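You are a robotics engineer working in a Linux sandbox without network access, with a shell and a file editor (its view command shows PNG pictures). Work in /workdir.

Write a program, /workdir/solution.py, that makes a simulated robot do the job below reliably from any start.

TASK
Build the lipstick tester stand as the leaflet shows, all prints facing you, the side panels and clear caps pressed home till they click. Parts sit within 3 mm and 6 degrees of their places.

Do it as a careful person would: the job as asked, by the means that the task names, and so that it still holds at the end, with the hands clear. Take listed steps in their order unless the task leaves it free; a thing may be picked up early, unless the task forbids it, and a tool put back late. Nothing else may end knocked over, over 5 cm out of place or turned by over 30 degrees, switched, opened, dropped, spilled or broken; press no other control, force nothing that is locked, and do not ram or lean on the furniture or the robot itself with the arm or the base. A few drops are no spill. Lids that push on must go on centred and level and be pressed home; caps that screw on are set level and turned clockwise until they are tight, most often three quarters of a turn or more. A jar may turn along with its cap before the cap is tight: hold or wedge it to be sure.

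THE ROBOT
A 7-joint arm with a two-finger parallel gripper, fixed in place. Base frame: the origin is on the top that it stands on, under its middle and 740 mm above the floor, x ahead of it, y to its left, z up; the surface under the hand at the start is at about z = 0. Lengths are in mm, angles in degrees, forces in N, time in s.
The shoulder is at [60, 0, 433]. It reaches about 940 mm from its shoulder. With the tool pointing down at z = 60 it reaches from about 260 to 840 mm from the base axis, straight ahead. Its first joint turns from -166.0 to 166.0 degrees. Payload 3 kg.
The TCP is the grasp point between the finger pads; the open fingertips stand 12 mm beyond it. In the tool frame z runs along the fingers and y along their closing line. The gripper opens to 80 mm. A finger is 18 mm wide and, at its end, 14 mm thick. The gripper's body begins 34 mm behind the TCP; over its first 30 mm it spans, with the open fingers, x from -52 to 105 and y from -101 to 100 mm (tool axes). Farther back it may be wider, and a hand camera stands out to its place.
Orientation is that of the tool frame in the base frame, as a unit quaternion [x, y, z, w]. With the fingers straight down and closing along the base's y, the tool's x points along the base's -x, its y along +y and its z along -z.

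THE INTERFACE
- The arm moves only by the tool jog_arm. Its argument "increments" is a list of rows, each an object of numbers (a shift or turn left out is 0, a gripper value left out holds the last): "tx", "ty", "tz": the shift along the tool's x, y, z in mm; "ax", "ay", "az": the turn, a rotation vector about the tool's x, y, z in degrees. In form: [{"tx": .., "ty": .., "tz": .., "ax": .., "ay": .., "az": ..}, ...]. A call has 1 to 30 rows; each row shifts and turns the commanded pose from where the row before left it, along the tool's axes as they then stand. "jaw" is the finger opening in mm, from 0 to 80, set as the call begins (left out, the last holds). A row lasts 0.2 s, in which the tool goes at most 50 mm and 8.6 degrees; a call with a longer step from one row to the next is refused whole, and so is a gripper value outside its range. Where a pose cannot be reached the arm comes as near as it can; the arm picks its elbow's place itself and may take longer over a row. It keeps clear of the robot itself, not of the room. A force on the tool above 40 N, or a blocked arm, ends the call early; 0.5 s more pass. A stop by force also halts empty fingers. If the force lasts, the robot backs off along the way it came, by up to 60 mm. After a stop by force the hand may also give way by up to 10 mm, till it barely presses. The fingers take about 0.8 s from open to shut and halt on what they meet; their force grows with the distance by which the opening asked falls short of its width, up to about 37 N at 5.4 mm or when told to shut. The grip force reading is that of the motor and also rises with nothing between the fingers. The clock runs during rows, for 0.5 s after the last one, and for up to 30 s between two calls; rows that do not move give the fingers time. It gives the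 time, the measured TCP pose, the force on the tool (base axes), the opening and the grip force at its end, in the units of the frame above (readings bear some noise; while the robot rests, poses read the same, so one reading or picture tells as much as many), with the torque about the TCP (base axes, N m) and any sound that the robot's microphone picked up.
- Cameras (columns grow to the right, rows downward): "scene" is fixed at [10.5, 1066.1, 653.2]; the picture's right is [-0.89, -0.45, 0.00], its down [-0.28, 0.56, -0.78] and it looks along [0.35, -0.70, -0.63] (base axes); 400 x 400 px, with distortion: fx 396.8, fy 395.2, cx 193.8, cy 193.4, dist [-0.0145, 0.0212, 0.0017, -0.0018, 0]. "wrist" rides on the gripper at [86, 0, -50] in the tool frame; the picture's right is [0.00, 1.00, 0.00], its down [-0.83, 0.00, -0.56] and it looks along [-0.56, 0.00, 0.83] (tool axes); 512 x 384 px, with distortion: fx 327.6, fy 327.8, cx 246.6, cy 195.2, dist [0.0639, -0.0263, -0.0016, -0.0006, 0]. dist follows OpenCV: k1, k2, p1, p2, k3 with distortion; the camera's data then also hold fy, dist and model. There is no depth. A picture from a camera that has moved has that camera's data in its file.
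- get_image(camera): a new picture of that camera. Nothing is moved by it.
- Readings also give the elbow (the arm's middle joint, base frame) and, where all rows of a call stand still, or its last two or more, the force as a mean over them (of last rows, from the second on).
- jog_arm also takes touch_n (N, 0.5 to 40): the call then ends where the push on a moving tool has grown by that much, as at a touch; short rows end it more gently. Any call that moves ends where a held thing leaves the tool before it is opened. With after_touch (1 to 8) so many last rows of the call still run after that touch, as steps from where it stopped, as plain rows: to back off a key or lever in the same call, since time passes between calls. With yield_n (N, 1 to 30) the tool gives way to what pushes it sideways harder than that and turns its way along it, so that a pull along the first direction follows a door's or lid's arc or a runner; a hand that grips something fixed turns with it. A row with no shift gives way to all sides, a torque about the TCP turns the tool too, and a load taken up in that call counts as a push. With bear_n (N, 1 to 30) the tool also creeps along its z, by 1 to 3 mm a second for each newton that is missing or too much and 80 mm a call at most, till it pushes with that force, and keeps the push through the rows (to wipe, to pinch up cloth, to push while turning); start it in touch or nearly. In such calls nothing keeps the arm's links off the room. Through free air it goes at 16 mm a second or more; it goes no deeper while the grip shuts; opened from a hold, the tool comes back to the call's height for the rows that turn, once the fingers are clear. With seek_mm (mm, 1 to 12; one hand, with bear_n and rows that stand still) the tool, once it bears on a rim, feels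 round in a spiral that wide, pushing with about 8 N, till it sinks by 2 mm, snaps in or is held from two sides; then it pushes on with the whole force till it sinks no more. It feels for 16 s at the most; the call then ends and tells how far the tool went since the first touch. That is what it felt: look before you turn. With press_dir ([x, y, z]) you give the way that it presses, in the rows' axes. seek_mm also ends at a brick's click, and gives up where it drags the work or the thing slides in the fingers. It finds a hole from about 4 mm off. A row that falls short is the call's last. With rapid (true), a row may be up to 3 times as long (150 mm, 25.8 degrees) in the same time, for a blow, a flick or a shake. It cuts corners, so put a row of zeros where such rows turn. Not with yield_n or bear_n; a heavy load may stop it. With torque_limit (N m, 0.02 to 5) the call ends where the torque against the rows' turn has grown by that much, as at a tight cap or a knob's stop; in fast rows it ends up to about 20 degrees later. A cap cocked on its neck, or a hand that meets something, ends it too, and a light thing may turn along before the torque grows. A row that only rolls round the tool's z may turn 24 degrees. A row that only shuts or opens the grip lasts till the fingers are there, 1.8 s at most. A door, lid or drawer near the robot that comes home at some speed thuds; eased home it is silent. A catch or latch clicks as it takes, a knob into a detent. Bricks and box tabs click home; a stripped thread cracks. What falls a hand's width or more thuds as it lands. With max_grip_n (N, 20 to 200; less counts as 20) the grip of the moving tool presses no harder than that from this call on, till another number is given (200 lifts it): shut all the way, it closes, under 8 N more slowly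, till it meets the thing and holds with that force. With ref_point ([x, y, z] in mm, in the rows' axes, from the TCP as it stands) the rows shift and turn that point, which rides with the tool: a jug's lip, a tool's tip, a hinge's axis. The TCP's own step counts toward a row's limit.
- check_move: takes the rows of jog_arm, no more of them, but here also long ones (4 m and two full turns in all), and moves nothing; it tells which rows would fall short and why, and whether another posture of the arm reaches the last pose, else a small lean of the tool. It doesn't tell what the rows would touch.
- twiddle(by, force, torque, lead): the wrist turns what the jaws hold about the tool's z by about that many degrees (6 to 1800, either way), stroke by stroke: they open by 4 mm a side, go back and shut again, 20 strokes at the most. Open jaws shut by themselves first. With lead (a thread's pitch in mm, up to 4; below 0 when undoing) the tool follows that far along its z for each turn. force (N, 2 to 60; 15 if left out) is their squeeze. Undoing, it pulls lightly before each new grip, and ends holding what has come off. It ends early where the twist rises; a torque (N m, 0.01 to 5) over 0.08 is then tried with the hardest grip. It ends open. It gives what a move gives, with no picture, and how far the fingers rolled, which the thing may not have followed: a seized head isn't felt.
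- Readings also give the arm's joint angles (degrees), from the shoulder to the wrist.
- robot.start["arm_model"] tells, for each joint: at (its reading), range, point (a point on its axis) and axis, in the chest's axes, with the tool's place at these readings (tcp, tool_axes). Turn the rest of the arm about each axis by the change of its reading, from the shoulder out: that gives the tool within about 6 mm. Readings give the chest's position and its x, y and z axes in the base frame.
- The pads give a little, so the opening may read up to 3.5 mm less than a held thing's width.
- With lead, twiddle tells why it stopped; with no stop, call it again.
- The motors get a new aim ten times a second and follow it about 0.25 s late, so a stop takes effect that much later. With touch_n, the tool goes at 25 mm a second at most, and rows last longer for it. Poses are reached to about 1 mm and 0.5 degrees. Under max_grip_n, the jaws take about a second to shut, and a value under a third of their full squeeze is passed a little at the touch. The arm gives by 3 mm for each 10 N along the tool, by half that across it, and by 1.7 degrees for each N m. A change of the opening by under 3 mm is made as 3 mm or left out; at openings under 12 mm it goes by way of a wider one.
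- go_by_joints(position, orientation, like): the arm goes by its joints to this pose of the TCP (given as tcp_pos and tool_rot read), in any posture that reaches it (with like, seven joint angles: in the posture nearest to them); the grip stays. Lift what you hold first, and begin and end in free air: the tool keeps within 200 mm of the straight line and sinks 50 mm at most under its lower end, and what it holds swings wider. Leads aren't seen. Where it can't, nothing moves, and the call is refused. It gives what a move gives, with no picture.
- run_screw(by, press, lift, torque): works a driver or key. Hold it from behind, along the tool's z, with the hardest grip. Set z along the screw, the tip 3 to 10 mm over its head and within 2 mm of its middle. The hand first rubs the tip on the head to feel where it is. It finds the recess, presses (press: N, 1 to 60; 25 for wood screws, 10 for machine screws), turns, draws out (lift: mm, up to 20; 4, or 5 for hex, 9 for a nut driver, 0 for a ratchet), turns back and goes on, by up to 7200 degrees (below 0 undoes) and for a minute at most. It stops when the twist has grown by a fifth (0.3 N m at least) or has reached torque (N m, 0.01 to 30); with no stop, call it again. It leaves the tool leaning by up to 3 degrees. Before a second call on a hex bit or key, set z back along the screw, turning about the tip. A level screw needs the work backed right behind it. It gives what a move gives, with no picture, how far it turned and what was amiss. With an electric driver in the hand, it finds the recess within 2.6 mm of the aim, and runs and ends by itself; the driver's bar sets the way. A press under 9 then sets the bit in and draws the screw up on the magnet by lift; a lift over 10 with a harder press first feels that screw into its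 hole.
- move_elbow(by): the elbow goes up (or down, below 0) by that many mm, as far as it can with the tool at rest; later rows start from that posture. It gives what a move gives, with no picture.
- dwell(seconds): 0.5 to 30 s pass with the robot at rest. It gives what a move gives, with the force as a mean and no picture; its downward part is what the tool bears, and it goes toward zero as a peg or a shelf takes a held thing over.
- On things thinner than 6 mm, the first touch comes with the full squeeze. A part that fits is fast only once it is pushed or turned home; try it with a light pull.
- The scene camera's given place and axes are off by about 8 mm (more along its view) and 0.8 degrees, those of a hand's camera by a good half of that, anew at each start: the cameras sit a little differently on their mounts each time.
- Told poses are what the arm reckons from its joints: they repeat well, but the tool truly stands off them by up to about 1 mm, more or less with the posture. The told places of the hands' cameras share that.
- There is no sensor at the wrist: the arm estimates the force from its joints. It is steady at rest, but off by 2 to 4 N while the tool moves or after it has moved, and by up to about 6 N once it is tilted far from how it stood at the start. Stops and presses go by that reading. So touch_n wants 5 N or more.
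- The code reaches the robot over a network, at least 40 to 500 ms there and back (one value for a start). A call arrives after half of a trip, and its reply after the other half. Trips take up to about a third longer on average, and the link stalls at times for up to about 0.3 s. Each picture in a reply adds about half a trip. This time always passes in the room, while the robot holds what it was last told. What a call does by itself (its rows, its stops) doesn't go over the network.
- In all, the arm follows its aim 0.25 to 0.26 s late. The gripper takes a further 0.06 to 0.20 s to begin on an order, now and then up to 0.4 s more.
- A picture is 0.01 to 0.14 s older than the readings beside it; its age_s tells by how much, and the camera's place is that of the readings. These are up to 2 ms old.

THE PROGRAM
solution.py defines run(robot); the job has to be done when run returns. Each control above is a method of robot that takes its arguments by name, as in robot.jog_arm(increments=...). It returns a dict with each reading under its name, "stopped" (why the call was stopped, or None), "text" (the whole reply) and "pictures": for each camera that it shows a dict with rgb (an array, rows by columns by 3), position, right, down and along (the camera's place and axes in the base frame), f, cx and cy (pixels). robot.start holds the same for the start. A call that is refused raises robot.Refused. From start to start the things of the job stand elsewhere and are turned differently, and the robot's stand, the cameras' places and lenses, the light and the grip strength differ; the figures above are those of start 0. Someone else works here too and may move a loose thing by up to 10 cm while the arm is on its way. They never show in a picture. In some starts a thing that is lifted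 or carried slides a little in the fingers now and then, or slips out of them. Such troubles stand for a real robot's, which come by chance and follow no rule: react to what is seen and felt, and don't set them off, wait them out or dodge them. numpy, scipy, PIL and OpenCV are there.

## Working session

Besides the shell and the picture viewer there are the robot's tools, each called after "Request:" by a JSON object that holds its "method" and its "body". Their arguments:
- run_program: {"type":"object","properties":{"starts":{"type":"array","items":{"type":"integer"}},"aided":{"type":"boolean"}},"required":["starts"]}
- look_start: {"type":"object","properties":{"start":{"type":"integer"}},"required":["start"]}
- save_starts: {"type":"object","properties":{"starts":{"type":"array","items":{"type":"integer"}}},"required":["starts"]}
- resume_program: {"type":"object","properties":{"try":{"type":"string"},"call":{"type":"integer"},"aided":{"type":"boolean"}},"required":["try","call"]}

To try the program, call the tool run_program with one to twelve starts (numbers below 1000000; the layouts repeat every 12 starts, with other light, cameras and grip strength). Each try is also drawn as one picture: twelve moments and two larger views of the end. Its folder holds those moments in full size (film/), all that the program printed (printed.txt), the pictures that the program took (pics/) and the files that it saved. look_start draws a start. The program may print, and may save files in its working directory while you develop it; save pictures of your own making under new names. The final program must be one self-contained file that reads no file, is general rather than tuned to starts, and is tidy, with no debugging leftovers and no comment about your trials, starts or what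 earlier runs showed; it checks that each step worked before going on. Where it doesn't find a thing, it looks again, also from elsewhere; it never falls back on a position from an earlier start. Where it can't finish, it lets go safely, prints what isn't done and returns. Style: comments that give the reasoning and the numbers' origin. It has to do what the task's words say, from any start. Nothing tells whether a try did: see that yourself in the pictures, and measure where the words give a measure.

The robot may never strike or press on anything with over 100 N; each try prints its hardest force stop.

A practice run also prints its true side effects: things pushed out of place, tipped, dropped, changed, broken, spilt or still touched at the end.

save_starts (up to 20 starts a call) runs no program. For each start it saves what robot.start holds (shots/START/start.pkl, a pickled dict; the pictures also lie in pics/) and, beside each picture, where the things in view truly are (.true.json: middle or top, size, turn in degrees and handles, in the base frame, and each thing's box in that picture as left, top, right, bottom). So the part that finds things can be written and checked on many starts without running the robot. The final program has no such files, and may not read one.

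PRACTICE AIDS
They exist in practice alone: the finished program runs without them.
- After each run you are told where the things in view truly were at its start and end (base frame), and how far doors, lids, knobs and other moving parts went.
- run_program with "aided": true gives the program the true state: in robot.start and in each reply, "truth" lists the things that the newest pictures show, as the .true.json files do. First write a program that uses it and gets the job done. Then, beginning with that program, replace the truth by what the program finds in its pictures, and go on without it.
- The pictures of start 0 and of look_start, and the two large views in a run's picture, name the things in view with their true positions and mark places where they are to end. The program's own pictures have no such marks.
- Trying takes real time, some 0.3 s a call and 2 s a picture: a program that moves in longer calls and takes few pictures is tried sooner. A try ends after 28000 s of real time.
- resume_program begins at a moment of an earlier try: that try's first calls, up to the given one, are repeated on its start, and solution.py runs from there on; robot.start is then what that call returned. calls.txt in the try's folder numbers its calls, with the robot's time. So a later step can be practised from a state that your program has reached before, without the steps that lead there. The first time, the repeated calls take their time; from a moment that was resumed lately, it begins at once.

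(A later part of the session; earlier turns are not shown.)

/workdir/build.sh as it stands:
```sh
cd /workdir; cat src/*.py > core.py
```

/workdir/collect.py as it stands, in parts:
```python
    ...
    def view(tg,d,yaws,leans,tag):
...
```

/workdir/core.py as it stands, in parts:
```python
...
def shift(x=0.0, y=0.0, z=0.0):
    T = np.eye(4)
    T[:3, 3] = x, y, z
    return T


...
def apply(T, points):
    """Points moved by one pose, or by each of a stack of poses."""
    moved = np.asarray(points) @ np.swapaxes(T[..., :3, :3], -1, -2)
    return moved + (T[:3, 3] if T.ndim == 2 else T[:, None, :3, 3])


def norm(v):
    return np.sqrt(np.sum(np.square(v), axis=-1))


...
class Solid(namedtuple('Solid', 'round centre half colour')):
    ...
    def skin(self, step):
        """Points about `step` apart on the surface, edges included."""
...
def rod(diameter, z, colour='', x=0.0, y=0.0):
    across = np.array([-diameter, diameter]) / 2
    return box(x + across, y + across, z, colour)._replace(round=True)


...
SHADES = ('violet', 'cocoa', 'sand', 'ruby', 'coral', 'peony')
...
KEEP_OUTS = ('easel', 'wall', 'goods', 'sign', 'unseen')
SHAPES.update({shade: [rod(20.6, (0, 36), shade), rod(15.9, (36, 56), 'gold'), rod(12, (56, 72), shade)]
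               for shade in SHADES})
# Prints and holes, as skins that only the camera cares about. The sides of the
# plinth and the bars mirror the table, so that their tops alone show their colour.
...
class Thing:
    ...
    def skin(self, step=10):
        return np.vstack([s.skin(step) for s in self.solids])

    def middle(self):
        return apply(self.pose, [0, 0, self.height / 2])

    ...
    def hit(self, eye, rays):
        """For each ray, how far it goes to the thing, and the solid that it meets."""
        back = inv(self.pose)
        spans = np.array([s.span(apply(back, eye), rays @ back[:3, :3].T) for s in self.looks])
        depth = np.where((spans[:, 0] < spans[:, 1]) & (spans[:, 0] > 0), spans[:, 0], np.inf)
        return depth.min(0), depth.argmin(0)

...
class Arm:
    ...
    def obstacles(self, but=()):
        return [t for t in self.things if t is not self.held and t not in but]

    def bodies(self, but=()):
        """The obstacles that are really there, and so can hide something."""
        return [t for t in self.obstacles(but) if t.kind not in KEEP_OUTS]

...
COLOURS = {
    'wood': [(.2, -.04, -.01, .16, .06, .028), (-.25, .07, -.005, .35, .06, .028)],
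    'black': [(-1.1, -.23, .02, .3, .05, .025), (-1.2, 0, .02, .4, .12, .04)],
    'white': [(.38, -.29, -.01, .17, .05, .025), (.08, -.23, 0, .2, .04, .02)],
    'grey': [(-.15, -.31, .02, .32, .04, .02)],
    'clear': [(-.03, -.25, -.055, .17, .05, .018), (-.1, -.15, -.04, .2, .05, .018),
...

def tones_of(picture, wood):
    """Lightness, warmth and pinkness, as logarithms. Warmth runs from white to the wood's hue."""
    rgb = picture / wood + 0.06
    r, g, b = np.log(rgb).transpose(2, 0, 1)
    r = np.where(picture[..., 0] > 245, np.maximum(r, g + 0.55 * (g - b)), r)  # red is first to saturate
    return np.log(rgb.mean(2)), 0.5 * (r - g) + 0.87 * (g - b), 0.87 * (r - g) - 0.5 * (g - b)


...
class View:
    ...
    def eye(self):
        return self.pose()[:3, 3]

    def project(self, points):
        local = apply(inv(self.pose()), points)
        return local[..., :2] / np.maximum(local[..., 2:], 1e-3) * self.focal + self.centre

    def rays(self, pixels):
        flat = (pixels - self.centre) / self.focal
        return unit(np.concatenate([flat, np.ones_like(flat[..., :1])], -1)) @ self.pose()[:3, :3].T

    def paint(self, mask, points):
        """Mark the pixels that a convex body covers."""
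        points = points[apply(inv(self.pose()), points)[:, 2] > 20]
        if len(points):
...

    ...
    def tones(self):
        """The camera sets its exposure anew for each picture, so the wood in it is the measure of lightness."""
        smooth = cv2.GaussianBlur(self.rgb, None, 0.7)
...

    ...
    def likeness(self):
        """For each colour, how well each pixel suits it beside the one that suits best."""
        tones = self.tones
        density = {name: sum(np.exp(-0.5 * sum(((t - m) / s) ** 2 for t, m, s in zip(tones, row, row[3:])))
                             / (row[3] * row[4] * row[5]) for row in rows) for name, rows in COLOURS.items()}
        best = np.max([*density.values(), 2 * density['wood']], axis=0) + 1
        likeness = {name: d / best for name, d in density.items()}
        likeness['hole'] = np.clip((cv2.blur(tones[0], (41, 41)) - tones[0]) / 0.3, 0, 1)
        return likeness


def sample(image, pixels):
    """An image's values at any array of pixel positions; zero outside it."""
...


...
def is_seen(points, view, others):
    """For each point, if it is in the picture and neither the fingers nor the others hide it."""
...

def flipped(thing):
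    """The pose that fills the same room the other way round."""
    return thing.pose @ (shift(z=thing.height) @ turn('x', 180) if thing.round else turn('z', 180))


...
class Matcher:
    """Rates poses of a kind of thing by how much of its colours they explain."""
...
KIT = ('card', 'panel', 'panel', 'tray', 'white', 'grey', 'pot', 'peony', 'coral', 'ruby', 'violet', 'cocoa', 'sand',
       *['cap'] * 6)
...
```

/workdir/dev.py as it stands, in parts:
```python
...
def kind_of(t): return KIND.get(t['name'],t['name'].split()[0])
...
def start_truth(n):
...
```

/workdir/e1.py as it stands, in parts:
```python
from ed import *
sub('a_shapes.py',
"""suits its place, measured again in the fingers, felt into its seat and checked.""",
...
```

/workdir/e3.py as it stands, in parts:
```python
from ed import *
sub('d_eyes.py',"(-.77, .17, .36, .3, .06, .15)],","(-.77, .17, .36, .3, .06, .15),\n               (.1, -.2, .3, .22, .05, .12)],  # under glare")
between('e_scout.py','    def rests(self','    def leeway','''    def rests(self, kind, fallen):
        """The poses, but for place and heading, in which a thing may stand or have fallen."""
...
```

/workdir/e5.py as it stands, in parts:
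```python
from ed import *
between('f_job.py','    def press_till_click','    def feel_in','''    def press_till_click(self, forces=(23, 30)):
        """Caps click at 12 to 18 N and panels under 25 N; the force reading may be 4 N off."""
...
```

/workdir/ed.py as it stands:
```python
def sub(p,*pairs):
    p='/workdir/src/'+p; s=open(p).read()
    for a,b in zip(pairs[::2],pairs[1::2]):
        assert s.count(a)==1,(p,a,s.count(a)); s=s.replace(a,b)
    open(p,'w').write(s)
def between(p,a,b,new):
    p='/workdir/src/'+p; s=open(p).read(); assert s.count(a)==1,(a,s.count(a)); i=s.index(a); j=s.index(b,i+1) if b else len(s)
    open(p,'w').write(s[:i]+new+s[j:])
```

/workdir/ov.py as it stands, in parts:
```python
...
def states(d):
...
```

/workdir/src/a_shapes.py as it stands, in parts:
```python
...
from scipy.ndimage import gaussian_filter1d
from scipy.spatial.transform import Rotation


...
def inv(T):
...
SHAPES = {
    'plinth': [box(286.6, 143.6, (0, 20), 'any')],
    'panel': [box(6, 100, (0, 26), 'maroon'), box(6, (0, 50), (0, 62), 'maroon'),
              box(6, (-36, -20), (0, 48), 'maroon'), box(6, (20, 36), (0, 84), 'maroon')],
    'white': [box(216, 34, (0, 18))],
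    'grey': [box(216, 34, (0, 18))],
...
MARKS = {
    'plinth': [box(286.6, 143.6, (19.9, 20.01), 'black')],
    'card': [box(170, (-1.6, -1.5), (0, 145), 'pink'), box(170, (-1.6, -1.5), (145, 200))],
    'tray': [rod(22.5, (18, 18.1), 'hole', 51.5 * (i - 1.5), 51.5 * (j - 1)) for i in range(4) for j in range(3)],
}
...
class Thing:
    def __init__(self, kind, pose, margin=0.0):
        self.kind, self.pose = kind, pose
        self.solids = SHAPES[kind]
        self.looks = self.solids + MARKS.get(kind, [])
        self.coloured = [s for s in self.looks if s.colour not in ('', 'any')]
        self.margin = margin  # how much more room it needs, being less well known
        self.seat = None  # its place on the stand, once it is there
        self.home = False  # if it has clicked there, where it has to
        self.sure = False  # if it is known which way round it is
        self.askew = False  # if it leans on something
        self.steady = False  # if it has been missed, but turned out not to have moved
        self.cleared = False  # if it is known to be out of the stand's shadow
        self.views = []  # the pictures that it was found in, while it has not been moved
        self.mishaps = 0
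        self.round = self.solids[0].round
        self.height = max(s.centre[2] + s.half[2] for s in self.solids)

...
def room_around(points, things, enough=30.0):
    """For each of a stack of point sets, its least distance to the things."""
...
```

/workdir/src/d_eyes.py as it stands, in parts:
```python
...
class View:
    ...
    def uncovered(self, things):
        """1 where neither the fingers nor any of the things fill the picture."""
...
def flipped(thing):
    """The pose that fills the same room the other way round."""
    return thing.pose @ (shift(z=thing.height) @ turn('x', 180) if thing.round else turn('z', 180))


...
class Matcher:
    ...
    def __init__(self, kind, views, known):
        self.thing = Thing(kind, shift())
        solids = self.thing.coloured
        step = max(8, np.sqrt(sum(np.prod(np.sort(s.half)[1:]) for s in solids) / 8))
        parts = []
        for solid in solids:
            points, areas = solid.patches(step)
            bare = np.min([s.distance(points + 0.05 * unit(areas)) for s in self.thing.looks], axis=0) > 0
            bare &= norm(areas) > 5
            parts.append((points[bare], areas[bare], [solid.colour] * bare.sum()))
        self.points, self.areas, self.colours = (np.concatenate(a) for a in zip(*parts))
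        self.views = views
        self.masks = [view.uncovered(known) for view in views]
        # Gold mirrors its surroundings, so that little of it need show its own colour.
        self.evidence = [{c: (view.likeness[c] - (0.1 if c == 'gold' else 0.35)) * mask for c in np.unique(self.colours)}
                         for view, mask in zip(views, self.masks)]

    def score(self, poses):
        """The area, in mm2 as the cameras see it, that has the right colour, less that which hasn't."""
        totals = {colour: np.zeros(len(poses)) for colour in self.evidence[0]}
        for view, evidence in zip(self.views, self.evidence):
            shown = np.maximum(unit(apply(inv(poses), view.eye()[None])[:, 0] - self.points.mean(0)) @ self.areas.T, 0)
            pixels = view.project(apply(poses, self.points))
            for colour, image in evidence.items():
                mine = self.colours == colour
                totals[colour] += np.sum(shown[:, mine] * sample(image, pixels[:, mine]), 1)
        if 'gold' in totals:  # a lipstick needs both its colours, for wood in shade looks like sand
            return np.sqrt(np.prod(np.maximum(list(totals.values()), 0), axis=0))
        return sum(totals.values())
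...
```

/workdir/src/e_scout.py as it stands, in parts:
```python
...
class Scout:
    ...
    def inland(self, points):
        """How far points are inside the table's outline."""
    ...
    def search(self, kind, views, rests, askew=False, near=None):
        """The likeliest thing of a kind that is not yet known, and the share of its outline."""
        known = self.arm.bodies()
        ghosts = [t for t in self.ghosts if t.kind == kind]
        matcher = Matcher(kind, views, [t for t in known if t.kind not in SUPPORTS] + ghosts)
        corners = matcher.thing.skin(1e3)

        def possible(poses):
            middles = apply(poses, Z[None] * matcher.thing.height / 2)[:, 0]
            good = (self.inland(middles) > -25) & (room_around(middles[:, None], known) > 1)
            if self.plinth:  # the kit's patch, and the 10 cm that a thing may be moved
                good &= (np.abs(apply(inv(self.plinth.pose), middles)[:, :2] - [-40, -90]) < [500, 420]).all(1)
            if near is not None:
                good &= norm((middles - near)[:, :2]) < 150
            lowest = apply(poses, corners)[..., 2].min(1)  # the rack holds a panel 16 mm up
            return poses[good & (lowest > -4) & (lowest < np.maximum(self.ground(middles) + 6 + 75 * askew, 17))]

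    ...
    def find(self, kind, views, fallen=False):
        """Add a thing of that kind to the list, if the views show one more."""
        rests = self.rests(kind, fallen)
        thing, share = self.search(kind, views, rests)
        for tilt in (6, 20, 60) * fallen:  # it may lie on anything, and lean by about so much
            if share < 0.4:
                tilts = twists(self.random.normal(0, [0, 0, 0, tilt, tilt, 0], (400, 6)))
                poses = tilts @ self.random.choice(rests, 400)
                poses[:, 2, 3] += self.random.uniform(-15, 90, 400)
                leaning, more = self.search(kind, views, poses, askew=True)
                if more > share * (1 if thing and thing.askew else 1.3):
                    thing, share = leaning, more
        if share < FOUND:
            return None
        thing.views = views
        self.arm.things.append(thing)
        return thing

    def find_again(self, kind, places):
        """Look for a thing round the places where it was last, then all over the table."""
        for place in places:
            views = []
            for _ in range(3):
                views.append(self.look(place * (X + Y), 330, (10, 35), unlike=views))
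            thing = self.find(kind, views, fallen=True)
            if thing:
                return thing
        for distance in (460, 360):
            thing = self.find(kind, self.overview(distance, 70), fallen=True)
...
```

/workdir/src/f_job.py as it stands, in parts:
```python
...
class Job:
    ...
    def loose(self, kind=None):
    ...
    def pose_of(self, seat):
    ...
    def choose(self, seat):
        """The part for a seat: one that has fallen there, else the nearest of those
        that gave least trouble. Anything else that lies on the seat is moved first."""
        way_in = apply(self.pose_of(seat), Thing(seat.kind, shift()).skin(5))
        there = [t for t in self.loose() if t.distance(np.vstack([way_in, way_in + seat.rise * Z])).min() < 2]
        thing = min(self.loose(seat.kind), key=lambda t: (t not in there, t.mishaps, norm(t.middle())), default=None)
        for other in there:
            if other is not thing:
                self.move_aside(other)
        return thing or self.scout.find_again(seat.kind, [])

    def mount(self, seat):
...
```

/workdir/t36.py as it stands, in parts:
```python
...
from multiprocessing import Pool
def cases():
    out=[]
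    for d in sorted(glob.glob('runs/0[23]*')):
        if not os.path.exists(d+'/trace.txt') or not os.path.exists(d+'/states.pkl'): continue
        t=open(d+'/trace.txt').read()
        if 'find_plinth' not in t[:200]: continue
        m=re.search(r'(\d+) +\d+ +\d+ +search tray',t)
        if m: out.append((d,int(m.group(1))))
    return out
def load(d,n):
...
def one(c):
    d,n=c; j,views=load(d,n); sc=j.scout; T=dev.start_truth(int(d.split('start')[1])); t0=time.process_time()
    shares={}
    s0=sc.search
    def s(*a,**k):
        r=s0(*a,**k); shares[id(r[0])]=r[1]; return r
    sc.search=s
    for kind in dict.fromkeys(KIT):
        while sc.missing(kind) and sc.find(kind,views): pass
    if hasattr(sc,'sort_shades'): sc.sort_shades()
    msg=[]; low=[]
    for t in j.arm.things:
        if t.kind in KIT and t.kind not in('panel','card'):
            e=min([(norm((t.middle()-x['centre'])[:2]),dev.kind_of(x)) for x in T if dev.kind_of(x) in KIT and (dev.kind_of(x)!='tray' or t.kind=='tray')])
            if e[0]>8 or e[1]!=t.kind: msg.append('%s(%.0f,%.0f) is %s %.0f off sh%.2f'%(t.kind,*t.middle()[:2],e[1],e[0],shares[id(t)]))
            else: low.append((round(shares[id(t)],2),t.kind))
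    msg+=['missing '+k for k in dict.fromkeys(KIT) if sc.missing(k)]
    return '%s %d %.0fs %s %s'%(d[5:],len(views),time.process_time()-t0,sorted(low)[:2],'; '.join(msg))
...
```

```bash
cd /workdir && cat gmm.py | head -30; cat > t37.py <<'E'
# pixel samples of each colour in normalised tones
import t36,dev,pickle,numpy as np,ov
from core import *
from multiprocessing import Pool
def one(c):
    d,n=c; j,views=t36.load(d,n); S=ov.states(d); st=int(d.split('start')[1])
    later=[k for k in S if k>n]
    if not later: return {}
    things=[Thing(k,p) for k,p in S[min(later)][1] if k not in KEEP_OUTS]
    T=dev.start_truth(st); out={}
    for x in T:
        k=dev.kind_of(x)
        if k in SHADES:
            near=[o for o in things if o.kind in SHADES and norm((o.middle()-x['centre'])[:2])<6]
            things=[t for t in things if t not in near]+[Thing(k,near[0].pose if near else shift(*x['centre'][:2]))]
    for v in views:
        px=np.stack(np.meshgrid(np.arange(0,512,1.),np.arange(0,384,1.)),-1); tones=np.dstack(v.tones)
        for t in things:
            if not t.coloured: continue
            m=np.zeros((384,512),np.uint8); v.paint(m,apply(t.pose,t.skin(50))); m=(m>0)&(v.clear>0)
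            if m.sum()<20: continue
            p=px[m]; rays=v.rays(p); dep,sol=t.hit(v.eye(),rays); ok=np.isfinite(dep)
            for o in things:
                if o is not t: ok&=o.hit(v.eye(),rays)[0]>dep
            names=np.array([s.colour for s in t.looks])[sol]
            for c in set(names[ok]):
                if c in COLOURS:
                    im=np.zeros((384,512),np.uint8); q=p[ok&(names==c)].astype(int); im[q[:,1],q[:,0]]=1; im=cv2.erode(im,np.ones((3,3)))>0
                    s=tones[im]
                    if len(s): out.setdefault(c,[]).append((st,s[np.random.randint(len(s),size=min(len(s),60))]))
    return out
if __name__=='__main__':
    A={}
    with Pool(2) as p:
        for r in p.imap(one,t36.cases()):
            for c,v in r.items(): A.setdefault(c,[]).extend(v)
    pickle.dump(A,open('col.pkl','wb'))
E
export OMP_NUM_THREADS=1; time python3 t37.py; cat > t38.py <<'E'
import pickle,numpy as np
from core import *
np.set_printoptions(precision=2,suppress=True,linewidth=200)
A=pickle.load(open('col.pkl','rb'))
for c,rows in COLOURS.items():
    if c not in A: continue
    x=np.vstack([s for _,s in A[c]]); M=np.array(rows)[:,:3].copy(); S=np.array(rows)[:,3:].copy(); w=np.ones(len(M))/len(M)*0.9
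    for it in range(40):
        p=w*np.exp(-0.5*(((x[:,None]-M)/S)**2).sum(2))/S.prod(1)/15.75; r=p/(p.sum(1,keepdims=True)+0.1/4)
        w=r.mean(0); M=(r.T@x)/r.sum(0)[:,None]; S=np.sqrt((r[...,None]*(x[:,None]-M)**2).sum(0)/r.sum(0)[:,None])
    print(c,len(x))
    for i in range(len(M)): print('   ',round(w[i],2),M[i],S[i].round(3),' was',rows[i])
E
python3 t38.py
```

```text
import pickle,numpy as np
np.set_printoptions(suppress=True,linewidth=200,precision=2)
O=pickle.load(open('/workdir/stats.pkl','rb'))
def feat(x):
    L=np.log(x+.06); a=L[...,0]-L[...,1]; b=L[...,1]-L[...,2]
    return np.stack([np.log(x.mean(-1)+.06),.5*a+.87*b,.87*a-.5*b],-1)
D={}
for n in range(13,25):
    W=np.median([np.median(r['wood'][1],0) for a,b,t,r in O if a==n and 'wood' in r and t in('cal','survey')],0)
    for a,b,t,r in O:
        if a==n:
            for c,(m,x) in r.items(): D.setdefault(c,[]).append(feat(x[:60]/W))
D={c:np.vstack(x) for c,x in D.items()}
def em(x,k,out=.02):
    rng=np.random.default_rng(0); best=None
    for t in range(5):
        m=x[rng.integers(len(x),size=k)]; s=np.tile(x.std(0),(k,1)); w=np.ones(k)/k
        for it in range(60):
            p=w*np.exp(-.5*(((x[:,None]-m)/s)**2).sum(2))/s.prod(1)/15.75; tot=p.sum(1)+out; r=p/tot[:,None]
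            w=r.mean(0); m=r.T@x/r.sum(0)[:,None]; s=np.sqrt(np.einsum('nk,nkd->kd',r,(x[:,None]-m)**2)/r.sum(0)[:,None])+1e-3
        ll=np.log(tot).mean()
        if best is None or ll>best[0]: best=(ll,w,m,s)
    return best
if __name__=='__main__':
  for c in sorted(D):
    x=D[c][np.random.permutation(len(D[c]))[:6000]]
    print(c,len(D[c]))
    for k in(1,2,3):
        ll,w,m,s=em(x,k); print('  ',round(ll,2),' | '.join(f'{a:.2f} {b} {d}' for a,b,d in zip(w,m,s)))
black 25245
    0.79 [-1.08 -0.27  0.03] [0.15 0.03 0.02]  was (-1.1, -0.23, 0.02, 0.3, 0.05, 0.025)
    0.18 [-0.75 -0.29  0.02] [0.5  0.04 0.01]  was (-1.2, 0, 0.02, 0.4, 0.12, 0.04)
white 55284
    0.72 [ 0.44 -0.3   0.  ] [0.19 0.02 0.01]  was (0.38, -0.29, -0.01, 0.17, 0.05, 0.025)
    0.24 [-0.29 -0.22  0.01] [0.47 0.07 0.02]  was (0.08, -0.23, 0, 0.2, 0.04, 0.02)
grey 22018
    0.96 [ 0.02 -0.35  0.03] [0.23 0.02 0.01]  was (-0.15, -0.31, 0.02, 0.32, 0.04, 0.02)
clear 59426
    0.57 [-0.01 -0.3  -0.05] [0.14 0.03 0.01]  was (-0.03, -0.25, -0.055, 0.17, 0.05, 0.018)
    0.29 [-0.08 -0.22 -0.03] [0.12 0.04 0.01]  was (-0.1, -0.15, -0.04, 0.2, 0.05, 0.018)
    0.14 [-0.11 -0.16 -0.02] [0.14 0.04 0.01]  was (-0.35, -0.23, -0.012, 0.17, 0.05, 0.014)
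pink 10270
    0.88 [ 0.07 -0.2   0.11] [0.21 0.04 0.03]  was (-0.1, -0.15, 0.1, 0.27, 0.06, 0.03)
gold 40066
    0.52 [-0.6   0.71 -0.11] [0.15 0.1  0.04]  was (-0.55, 0.72, -0.13, 0.25, 0.14, 0.06)
    0.4 [-0.49  0.48  0.01] [0.14 0.12 0.08]  was (-0.5, 0.5, -0.05, 0.2, 0.12, 0.05)
maroon 23984
    0.39 [-0.84  0.09  0.72] [0.16 0.05 0.09]  was (-0.8, 0.06, 0.72, 0.3, 0.08, 0.16)
    0.24 [-0.99  0.19  0.52] [0.21 0.06 0.16]  was (-0.77, 0.17, 0.36, 0.3, 0.06, 0.15)
    0.32 [-0.49  0.05  0.54] [0.16 0.07 0.18]  was (0.1, -0.2, 0.3, 0.22, 0.05, 0.12)
teal 8976
    0.99 [-0.36 -0.21 -0.19] [0.21 0.06 0.04]  was (-0.3, -0.21, -0.23, 0.28, 0.08, 0.05)
violet 9000
    0.57 [-0.64 -0.14  0.27] [0.25 0.07 0.08]  was (-0.75, -0.17, 0.34, 0.27, 0.08, 0.11)
    0.4 [-0.77 -0.29  0.49] [0.17 0.07 0.09]  was (-0.66, -0.48, 0.68, 0.27, 0.11, 0.12)
cocoa 10032
    0.98 [-0.9   0.24  0.07] [0.25 0.1  0.03]  was (-0.95, 0.27, 0.1, 0.24, 0.09, 0.06)
sand 8609
    0.27 [-0.18  0.08  0.05] [0.12 0.03 0.02]  was (-0.06, 0.05, 0.045, 0.2, 0.05, 0.02)
    0.73 [-0.51  0.15  0.06] [0.17 0.04 0.02]  was (-0.49, 0.17, 0.055, 0.22, 0.06, 0.022)
ruby 9024
    0.4 [-0.58  0.22  0.31] [0.17 0.06 0.09]  was (-0.75, 0.34, 0.6, 0.25, 0.08, 0.2)
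    0.57 [-0.9   0.37  0.55] [0.17 0.06 0.13]  was (-0.6, 0.26, 1.02, 0.25, 0.08, 0.14)
coral 9774
    0.97 [-0.57  0.5   0.25] [0.2  0.12 0.04]  was (-0.52, 0.54, 0.27, 0.28, 0.13, 0.05)
peony 9948
    0.62 [-0.41 -0.04  0.45] [0.22 0.05 0.09]  was (-0.42, -0.03, 0.48, 0.25, 0.07, 0.1)
    0.37 [-0.27 -0.12  0.57] [0.17 0.04 0.05]  was (-0.1, -0.18, 0.59, 0.25, 0.06, 0.07)
real	1m15.046s
user	2m26.772s
sys	0m0.758s
```

```bash
cd /workdir && python3 - <<'E'
from ed import *
between('d_eyes.py',"    'black': [","def tones_of",'''    'black': [(-1.1, -.255, .025, .28, .05, .025), (-1.2, 0, .02, .4, .12, .04)],
    'white': [(.41, -.295, -.005, .18, .045, .022), (.08, -.23, 0, .2, .04, .02)],
    'grey': [(-.07, -.335, .025, .3, .04, .02)],
    'clear': [(-.02, -.28, -.052, .16, .05, .017), (-.09, -.18, -.033, .17, .05, .017),
              (-.35, -.23, -.012, .17, .05, .014)],  # on the tray
    'pink': [(0, -.18, .105, .26, .06, .03)],
    'gold': [(-.58, .71, -.12, .22, .13, .055), (-.5, .49, -.03, .18, .12, .055)],
    'maroon': [(-.75, .07, .7, .28, .08, .16), (-.8, .16, .42, .3, .07, .16),
               (.1, -.2, .3, .22, .05, .12)],  # under glare
    'teal': [(-.34, -.21, -.21, .25, .075, .05)],
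    'violet': [(-.68, -.16, .31, .26, .08, .1), (-.72, -.38, .58, .22, .12, .13)],
    'cocoa': [(-.92, .25, .085, .24, .095, .045)],
    'sand': [(-.14, .07, .05, .17, .045, .02), (-.49, .155, .058, .17, .05, .022)],
    'ruby': [(-.78, .32, .52, .22, .08, .17), (-.6, .26, 1.02, .25, .08, .14)],
    'coral': [(-.55, .52, .26, .24, .13, .05)],
    'peony': [(-.42, -.035, .46, .24, .065, .1), (-.2, -.15, .58, .22, .06, .07)],
}


''')
sub('d_eyes.py','''def flipped(thing):''','''def shade_marks(lipstick, views, others):
    """For each of the shades, how well it suits a lipstick's base and bullet."""
    points = apply(lipstick.pose, np.vstack([solid.skin(4) for solid in lipstick.solids[::2]]))
    spots = [view.project(points[is_seen(points, view, others)]) for view in views]
    return [np.log(np.concatenate([sample(view.likeness[shade], s) for view, s in zip(views, spots)]) + 0.02).mean()
            for shade in SHADES]


def flipped(thing):''')
E
sh build.sh; cat > t39.py <<'E'
import t36,dev,pickle,numpy as np,ov,itertools
from core import *
from multiprocessing import Pool
np.set_printoptions(precision=1,suppress=True,linewidth=200)
def one(c):
    d,n=c; j,views=t36.load(d,n); S=ov.states(d); st=int(d.split('start')[1])
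    later=[k for k in S if k>n]
    if not later: return ''
    things=[Thing(k,p) for k,p in S[min(later)][1] if k not in KEEP_OUTS]
    L={}
    for x in dev.start_truth(st):
        k=dev.kind_of(x)
        if k in SHADES:
            near=[o for o in things if o.kind in SHADES and norm((o.middle()-x['centre'])[:2])<6]
            L[k]=Thing(k,near[0].pose if near else shift(*x['centre'][:2])); things=[t for t in things if t not in near]+[L[k]]
    if len(L)<6: return d+' few'
    M=np.array([shade_marks(L[k],views,things) for k in SHADES])
    sc=sorted([(M[range(6),p].sum(),p) for p in itertools.permutations(range(6))],reverse=True)
    return '%s %s margin %.2f second %s own %s'%(d[5:],'ok' if sc[0][1]==tuple(range(6)) else 'WRONG',sc[0][0]-sc[1][0],sc[1][1],np.diag(M)-(M-9*np.eye(6)).max(1))
with Pool(2) as p:
    for r in p.imap(one,t36.cases()): print(r)
E
export OMP_NUM_THREADS=1; time python3 t39.py
```

```text
023_start0 ok margin 2.01 second (0, 2, 1, 3, 4, 5) own [ 2.6 -0.9  2.9  0.5  0.6  1.7]
024_start0 ok margin 2.51 second (0, 2, 1, 3, 4, 5) own [ 2.4 -0.1  2.6  1.   1.4  1.7]
025_start0 ok margin 2.42 second (0, 2, 1, 3, 4, 5) own [ 2.5 -0.5  3.   0.9  1.1  1.9]
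025_start1 ok margin 1.95 second (0, 2, 1, 3, 4, 5) own [ 2.2 -0.3  2.3  1.4  1.5  1.3]
026_start0 ok margin 2.34 second (0, 2, 1, 3, 4, 5) own [ 2.5 -0.6  2.9  1.   1.3  2. ]
026_start1 ok margin 3.03 second (0, 1, 2, 4, 3, 5) own [2.2 0.  3.5 1.  1.5 1.8]
027_start0 ok margin 2.40 second (0, 1, 2, 4, 3, 5) own [ 2.7 -0.8  3.2  0.8  0.4  1.9]
027_start1 ok margin 2.81 second (0, 1, 2, 4, 3, 5) own [ 1.9 -0.1  3.3  1.3  0.7  1.5]
027_start10 ok margin 2.34 second (0, 1, 2, 4, 3, 5) own [ 2.3 -1.   3.5  0.6  0.6  1.1]
027_start11 ok margin 2.70 second (0, 1, 2, 4, 3, 5) own [2.4 0.  2.7 0.6 1.9 1.9]
027_start2 ok margin 3.04 second (0, 2, 1, 3, 4, 5) own [2.6 0.1 2.9 1.4 2.  1.7]
027_start3 ok margin 2.94 second (0, 2, 1, 3, 4, 5) own [ 2.4 -0.5  3.4  1.4  1.6  1.8]
027_start5 ok margin 3.01 second (0, 2, 1, 3, 4, 5) own [ 2.9 -0.3  3.3  1.6  1.4  1.2]
027_start7 ok margin 3.34 second (0, 2, 1, 3, 4, 5) own [2.1 0.2 3.1 1.5 1.4 2.4]
027_start8 ok margin 2.38 second (0, 2, 1, 3, 4, 5) own [ 2.  -0.7  3.1  1.5  1.7  1.5]
027_start9 ok margin 2.34 second (0, 1, 2, 4, 3, 5) own [2.  0.1 3.2 0.7 1.1 1.6]
028_start10 ok margin 2.34 second (0, 1, 2, 4, 3, 5) own [ 2.5 -0.5  3.6  0.3  0.6  1. ]
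028_start19 ok margin 3.38 second (0, 2, 1, 3, 4, 5) own [2.8 1.3 2.  1.5 1.  2. ]
028_start4 ok margin 2.53 second (0, 2, 1, 3, 4, 5) own [ 2.1 -0.7  3.2  1.2  1.7  1.5]
028_start6 ok margin 3.13 second (0, 1, 2, 4, 3, 5) own [2.  0.7 2.9 1.  1.5 2.2]
028_start8 ok margin 2.67 second (0, 2, 1, 3, 4, 5) own [ 1.6 -0.2  2.9  1.6  2.2  1.7]
029_start2 ok margin 3.43 second (0, 1, 2, 4, 3, 5) own [2.6 0.5 3.  1.2 1.9 1.8]
029_start3 ok margin 2.90 second (0, 2, 1, 3, 4, 5) own [ 2.4 -0.3  3.2  1.1  1.6  1.7]
030_start3 ok margin 3.06 second (0, 3, 2, 1, 4, 5) own [2.4 0.1 3.  1.1 1.6 1.7]
030_start7 ok margin 3.33 second (0, 1, 2, 4, 3, 5) own [2.3 0.7 3.1 1.4 1.3 1.9]
031_start36 ok margin 2.14 second (0, 2, 1, 3, 4, 5) own [ 2.3 -0.4  2.6  0.8  1.5  2. ]
031_start37 ok margin 2.65 second (0, 3, 2, 1, 4, 5) own [ 2.3 -0.4  3.1  0.6  1.3  1.3]
035_start38 ok margin 2.61 second (0, 2, 1, 3, 4, 5) own [2.7 0.1 2.5 0.9 1.2 1.3]
035_start40 ok margin 1.65 second (0, 2, 1, 3, 4, 5) own [ 1.9 -0.9  2.5  1.3  1.8  1.3]
035_start41 ok margin 2.58 second (0, 2, 1, 3, 4, 5) own [ 2.5 -0.4  3.   1.1  1.8  1.3]
035_start42 ok margin 2.41 second (0, 1, 2, 4, 3, 5) own [2.7 0.7 2.8 0.5 1.4 1.8]
real	0m12.527s
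user	0m22.179s
sys	0m1.765s
```

```bash
cd /workdir && python3 - <<'E'
from ed import *
sub('a_shapes.py','''from scipy.spatial.transform import Rotation
''','''from scipy.optimize import linear_sum_assignment
from scipy.spatial.transform import Rotation
''','''        self.kind, self.pose = kind, pose
        self.solids = SHAPES[kind]
        self.looks = self.solids + MARKS.get(kind, [])
        self.coloured = [s for s in self.looks if s.colour not in ('', 'any')]
''','''        self.take_for(kind)
        self.pose = pose
''','''        self.mishaps = 0
        self.round = self.solids[0].round
''','''        self.suits = None  # for a lipstick, how well each shade suits it
        self.mishaps = 0

    def take_for(self, kind):
        self.kind, self.solids = kind, SHAPES[kind]
        self.looks = self.solids + MARKS.get(kind, [])
        self.coloured = [s for s in self.looks if s.colour not in ('', 'any')]
        self.round = self.solids[0].round
''')
sub('d_eyes.py','''def shade_marks(lipstick''','''def shade_suits(lipstick''',
'''        self.views = views
        self.masks = [view.uncovered(known) for view in views]
        # Gold mirrors its surroundings, so that little of it need show its own colour.
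        self.evidence = [{c: (view.likeness[c] - (0.1 if c == 'gold' else 0.35)) * mask for c in np.unique(self.colours)}
                         for view, mask in zip(views, self.masks)]
''','''        self.views = views
        self.evidence = [{colour: self.votes(view, colour) * mask for colour in np.unique(self.colours)}
                         for view, mask in ((view, view.uncovered(known)) for view in views)]

    @staticmethod
    def votes(view, colour):
        """How much each pixel speaks for a colour, or against it."""
        likeness = view.likeness[colour]
        if colour == 'gold':  # it mirrors its surroundings, so that little of it need show its own colour
            return likeness - 0.1
        if colour in ('cocoa', 'sand'):  # one hue, darker or lighter: they are told apart side by side
            likeness = np.maximum(view.likeness['cocoa'], view.likeness['sand'])
        if colour == 'clear':  # a patch that is wider than two caps is some pale thing in shade
            width = int(50 * view.focal[0] / view.eye()[2])
            likeness = cv2.morphologyEx(likeness, cv2.MORPH_TOPHAT, np.ones((width, width)))
        return likeness - 0.35
''')
sub('e_scout.py','''            good = (self.inland(middles) > -25) & (room_around(middles[:, None], known) > 1)
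''','''            good = (self.inland(middles) > -25) & (room_around(middles[:, None], solid) > 1)
''','''        known = self.arm.bodies()
''','''        known, solid = self.arm.bodies(), [t for t in self.arm.obstacles() if t.kind != 'unseen']
''','''        self.arm.things.append(thing)
        return thing
''','''        self.arm.things.append(thing)
        if kind in SHADES:
            thing.suits = shade_suits(thing, views, self.arm.bodies())
            self.share_out_shades()
        return thing

    def share_out_shades(self):
        """Give the loose lipsticks the shades that suit them best in all, no two the same."""
        lipsticks = [t for t in self.arm.things if t.kind in SHADES]
        suits = [100 * (np.array(SHADES) == t.kind) if t.seat else t.suits for t in lipsticks]
        for lipstick, k in zip(lipsticks, linear_sum_assignment(suits, maximize=True)[1]):
            lipstick.take_for(SHADES[k])
''')
sub('f_job.py','''        way_in = apply(self.pose_of(seat)''','''        while not self.loose(seat.kind):
            self.scout.find_again(seat.kind, [])
        way_in = apply(self.pose_of(seat)''',''', default=None)
        for other in there:''',''')
        for other in there:''','''        return thing or self.scout.find_again(seat.kind, [])
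''','''        return thing
''')
E
sh build.sh; python3 - <<'E'
s=open('/workdir/t36.py').read()
s=s.replace("    msg=[]; low=[]","    T=T+[dict(name='clear lipstick cap',centre=[*c,10]) for c in CAPS[int(d.split('start')[1])%12]]\n    msg=[]; low=[]").replace("not in('panel','card')","not in('panel','card','tray')")
s=s.replace("def cases","""CAPS={0:[(273,485),(232,494),(363,711)],1:[(745,46),(755,413),(787,178)],2:[(546,417),(810,292),(744,477)],3:[(597,-414),(691,-484),(570,-34)],4:[(482,386),(556,352),(856,109)],5:[(82,559),(49,634),(317,727)],6:[(370,259),(818,109),(493,399)],7:[(424,-53),(598,-529),(487,-555)],8:[(820,364),(827,195),(703,449)],9:[(603,-55),(803,-151)],10:[(666,335),(500,322),(800,243)],11:[(448,613),(346,718),(78,642)]}
def cases""")
s=s.replace("'%s(%.0f,%.0f) is %s %.0f off sh%.2f'%(t.kind,*t.middle()[:2],","'%s(%.0f,%.0f|%.0f,%.0f) is %s %.0f off sh%.2f'%(t.kind,*t.middle()[:2],*apply(inv(sc.plinth.pose),t.middle())[:2],")
open('/workdir/t36.py','w').write(s)
E
export OMP_NUM_THREADS=1; time python3 t36.py
```

```text
023_start0 11 13s [((0.21), sand), ((0.29), cap)] 
024_start0 13 12s [((0.3), cap), ((0.31), sand)] 
025_start0 13 13s [((0.29), sand), ((0.31), cap)] 
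025_start1 13 12s [((0.23), sand), ((0.3), cap)] 
026_start0 13 13s [((0.27), sand), ((0.3), cap)] 
026_start1 13 12s [((0.26), cap), ((0.27), sand)] 
027_start0 13 12s [((0.2), sand), ((0.34), cap)] 
027_start1 19 17s [((0.24), sand), ((0.32), cap)] 
027_start10 13 12s [((0.17), sand), ((0.26), cap)] 
027_start11 13 12s [((0.24), sand), ((0.3), ruby)] 
027_start2 13 12s [((0.26), cap), ((0.33), sand)] 
027_start3 13 12s [((0.17), sand), ((0.29), cap)] 
027_start5 13 12s [((0.27), sand), ((0.38), cap)] 
027_start7 13 12s [((0.28), cap), ((0.3), cap)] 
027_start8 13 13s [((0.29), sand), ((0.36), cap)] 
027_start9 13 13s [((0.31), cap), ((0.33), ruby)] cap(780,-49|-333,-282) is ruby 88 off sh0.43; cap(224,150|223,-481) is pot 179 off sh0.17
028_start10 14 14s [((0.25), cap), ((0.26), cap)] sand(563,353|-306,-236) is cocoa 2 off sh0.41; missing cocoa
028_start19 14 14s [((0.33), cap), ((0.34), cap)] cap(457,101|-125,-471) is cap 157 off sh0.20
028_start4 17 17s [((0.24), sand), ((0.33), cap)] 
028_start6 14 15s [((0.33), cap), ((0.34), ruby)] 
028_start8 17 17s [((0.32), sand), ((0.33), cap)] 
029_start2 14 14s [((0.33), cap), ((0.33), sand)] 
029_start3 14 14s [((0.25), sand), ((0.31), cap)] 
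030_start3 14 14s [((0.26), cap), ((0.3), cap)] 
030_start7 14 15s [((0.31), cap), ((0.33), cap)] 
031_start36 14 16s [((0.28), sand), ((0.29), cap)] 
031_start37 14 15s [((0.35), cap), ((0.36), cap)] sand(491,297|-112,-244) is cocoa 1 off sh0.42; missing cocoa
035_start38 14 15s [((0.26), cap), ((0.3), cap)] 
035_start40 14 14s [((0.29), cap), ((0.31), cap)] sand(525,436|-249,-315) is cocoa 0 off sh0.34; cap(714,515|-437,-234) is cap 91 off sh0.29; missing cocoa
035_start41 14 14s [((0.31), cap), ((0.36), cap)] sand(203,511|-154,-217) is cocoa 2 off sh0.39; missing cocoa
035_start42 14 15s [((0.33), cap), ((0.38), ruby)] 
real	3m41.801s
user	7m3.379s
sys	0m5.253s
```

```bash
cd /workdir && python3 - <<'E'
from ed import *
sub('d_eyes.py','''        if colour in ('cocoa', 'sand'):  # one hue, darker or lighter: they are told apart side by side
            likeness = np.maximum(view.likeness['cocoa'], view.likeness['sand'])
''','','''        likeness['hole'] =''','''        likeness['brown'] = np.maximum(likeness['cocoa'], likeness['sand'])
        likeness['hole'] =''')
sub('a_shapes.py','''SHAPES.update({shade: [rod(20.6, (0, 36), shade), rod(15.9, (36, 56), 'gold'), rod(12, (56, 72), shade)]
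               for shade in SHADES})
''','''# Cocoa and sand are one hue, darker or lighter, and are told apart only side by side.
SHAPES.update({shade: [rod(20.6, (0, 36), hue), rod(15.9, (36, 56), 'gold'), rod(12, (56, 72), hue)]
               for shade, hue in zip(SHADES, ('violet', 'brown', 'brown', 'ruby', 'coral', 'peony'))})
''')
E
sh build.sh; grep -h 'refine sand' runs/03[015]*/trace.txt | awk '{for(i=1;i<=NF;i++) if($i=="->") printf "%s ",$(i+1)}'; cat > t40.py <<'E'
import t36,dev,sys,numpy as np,cv2
from core import *
rows=[]
for name,kind in [a.split(':') for a in sys.argv[1:]]:
    d,n=[c for c in t36.cases() if c[0].endswith(name)][0]; j,views=t36.load(d,n)
    p=np.array([x['centre'] for x in dev.start_truth(int(d.split('start')[1])) if dev.kind_of(x)==kind][0]) if kind in KIT else np.array([*map(float,kind.split(',')),10])
    a,b=[],[]
    for v in views:
        if is_seen(p[None],v,[])[0] and len(a)<8:
            c=v.project(p); f=lambda im:cv2.resize(cv2.getRectSubPix(im.astype(np.float32),(80,80),tuple(map(float,c))),(160,160))
            k=v.likeness; a.append(f(v.rgb)); b.append(f(255*np.dstack([k['gold'],k['brown'],Matcher.votes(v,'clear')+0.35])))
    for r in(a,b): rows.append(np.hstack(r+[np.zeros((160,160,3))]*(8-len(r))))
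cv2.imwrite('v/a.png',np.vstack(rows)[...,::-1])
E
python3 t40.py 027_start10:sand 027_start3:sand 035_start40:sand
```

```text
0.31 0.00 0.41 0.35 0.51 0.48 0.46 0.48 0.37 0.37 0.40 0.42 0.38 0.34 0.28 0.37 0.34 0.45 0.48 0.53 0.58 [ WARN:0@0.870] global loadsave.cpp:1063 imwrite_ Unsupported depth image for selected encoder is fallbacked to CV_8U.
```

View /workdir/v/a.png

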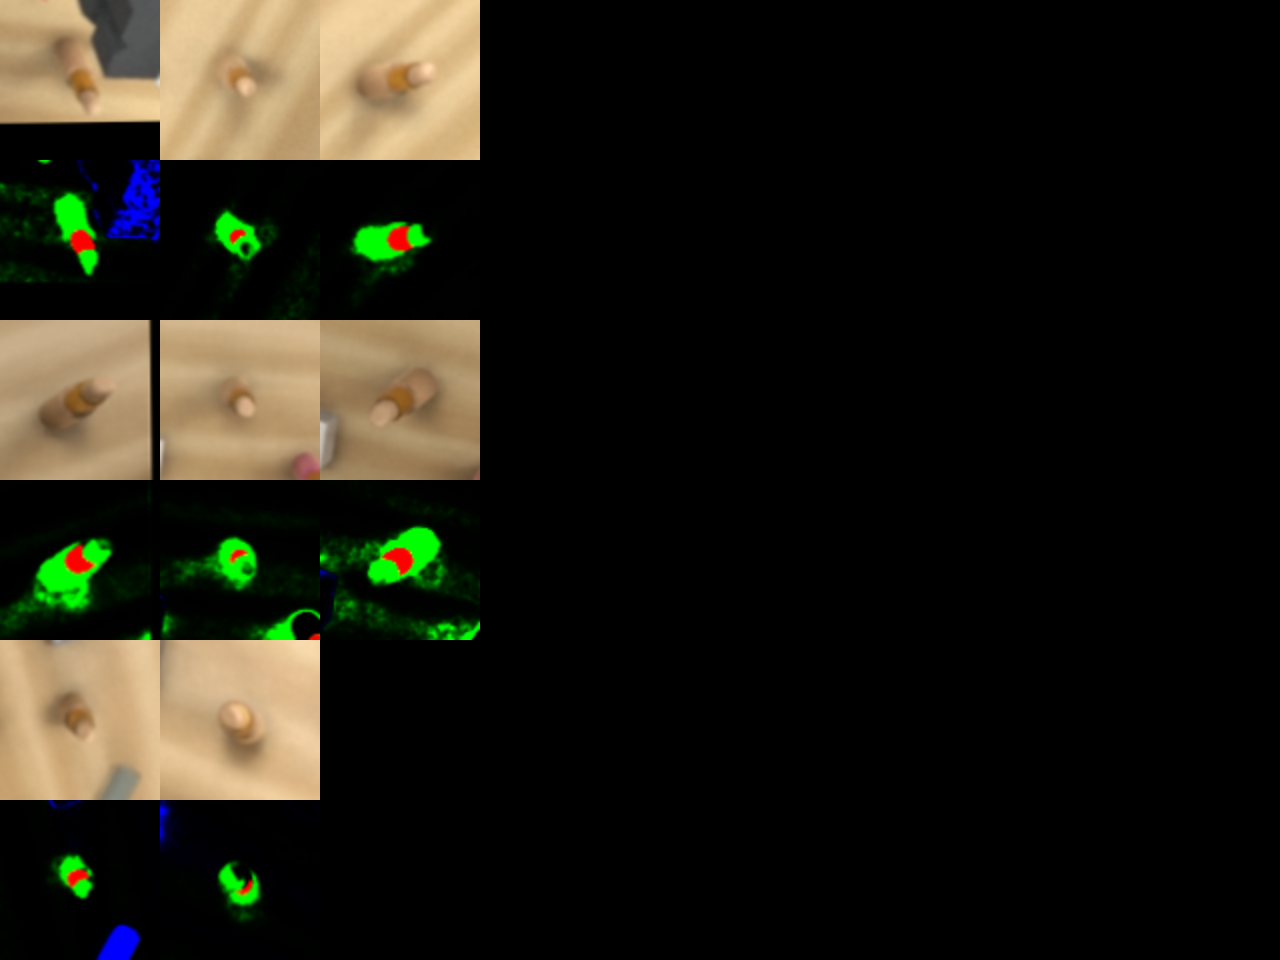

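```bash
cd /workdir && python3 t40.py 027_start9:224,150 028_start19:457,101 035_start40:714,515 2>/dev/null; sed -i "s/    msg+=\['missing '/    msg+=['no cap at %s'%x['centre'][:2] for x in T if dev.kind_of(x)=='cap' and min(norm((t.middle()-x['centre'])[:2]) for t in j.arm.things if t.kind=='cap')>8]\n    msg+=['missing '/" t36.py; export OMP_NUM_THREADS=1; python3 t36.py 027_start9 028_start19 035_start40 028_start10 031_start37 035_start41
```

```text
027_start9 13 14s [((0.3), cap), ((0.33), ruby)] cap(780,-49|-333,-282) is ruby 88 off sh0.43
028_start10 14 14s [((0.25), cap), ((0.26), cap)] 
028_start19 14 15s [((0.33), cap), ((0.34), cap)] cap(723,101|-390,-471) is cap 212 off sh0.25; no cap at [725.0, -337.0]
031_start37 14 15s [((0.27), sand), ((0.35), cap)] 
035_start40 14 15s [((0.29), cap), ((0.29), sand)] cap(714,515|-437,-234) is cap 91 off sh0.29; no cap at [582.0, 463.0]
035_start41 14 14s [((0.23), sand), ((0.31), cap)] 
```

View /workdir/v/a.png

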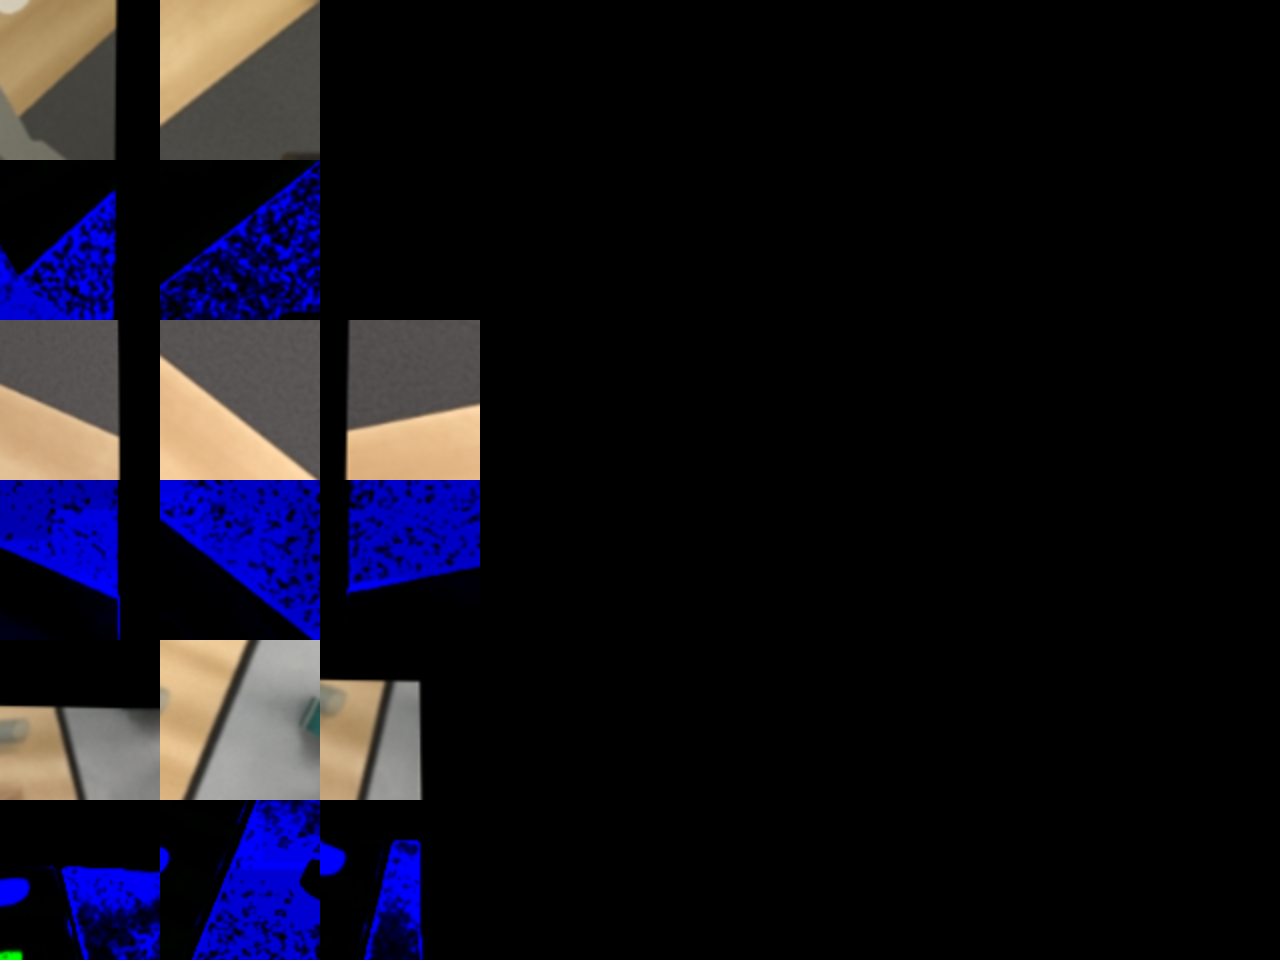

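```bash
cd /workdir && python3 - <<'E'
from ed import *
between('d_eyes.py',"        if colour == 'clear':  # a patch","        return likeness - 0.35","""        if colour == 'clear':  # a patch that fills most of an 80 mm square is the floor, or some pale thing in shade
            width = 2 * int(40 * view.focal[0] / view.eye()[2]) + 1
            likeness = likeness - cv2.medianBlur((255 * likeness).astype(np.uint8), min(width, 201)) / np.float32(255)
""")
E
sh build.sh; sed -i 's/9:\[(603,-55),/9:[(780,-49),(603,-55),/' t36.py; export OMP_NUM_THREADS=1; time python3 t36.py
```

```text
023_start0 11 15s [((0.29), cap), ((0.31), cap)] 
024_start0 13 14s [((0.3), cap), ((0.34), cap)] 
025_start0 13 14s [((0.31), cap), ((0.33), cap)] 
025_start1 13 13s [((0.26), sand), ((0.3), cap)] 
026_start0 13 14s [((0.3), cap), ((0.36), cap)] 
026_start1 13 14s [((0.26), sand), ((0.27), cap)] 
027_start0 13 14s [((0.33), cap), ((0.34), ruby)] 
027_start1 19 19s [((0.32), cap), ((0.34), cap)] 
027_start10 13 14s [((0.26), cap), ((0.32), cap)] 
027_start11 13 13s [((0.3), ruby), ((0.35), cap)] 
027_start2 13 13s [((0.26), cap), ((0.34), cap)] 
027_start3 13 13s [((0.3), cap), ((0.31), cap)] 
027_start5 13 13s [((0.35), sand), ((0.38), cap)] 
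027_start7 13 13s [((0.28), cap), ((0.3), cap)] 
027_start8 13 14s [((0.35), cap), ((0.36), cap)] 
027_start9 13 14s [((0.31), cap), ((0.33), ruby)] 
028_start10 14 14s [((0.24), cap), ((0.26), cap)] 
028_start19 14 14s [((0.33), cap), ((0.34), cap)] 
028_start4 17 16s [((0.33), cap), ((0.35), cap)] 
028_start6 14 15s [((0.33), cap), ((0.34), ruby)] 
028_start8 17 17s [((0.33), cap), ((0.35), cap)] 
029_start2 14 13s [((0.31), cap), ((0.35), cap)] 
029_start3 14 13s [((0.3), cap), ((0.31), ruby)] 
030_start3 14 14s [((0.26), cap), ((0.31), cap)] 
030_start7 14 14s [((0.3), cap), ((0.33), cap)] 
031_start36 14 15s [((0.29), cap), ((0.35), cap)] 
031_start37 14 13s [((0.27), sand), ((0.35), cap)] 
035_start38 14 13s [((0.26), cap), ((0.3), cap)] 
035_start40 14 12s [((0.28), cap), ((0.29), cap)] 
035_start41 14 11s [((0.23), sand), ((0.32), cap)] 
035_start42 14 12s [((0.33), cap), ((0.38), ruby)] 
real	3m47.948s
user	7m6.284s
sys	0m7.681s
```

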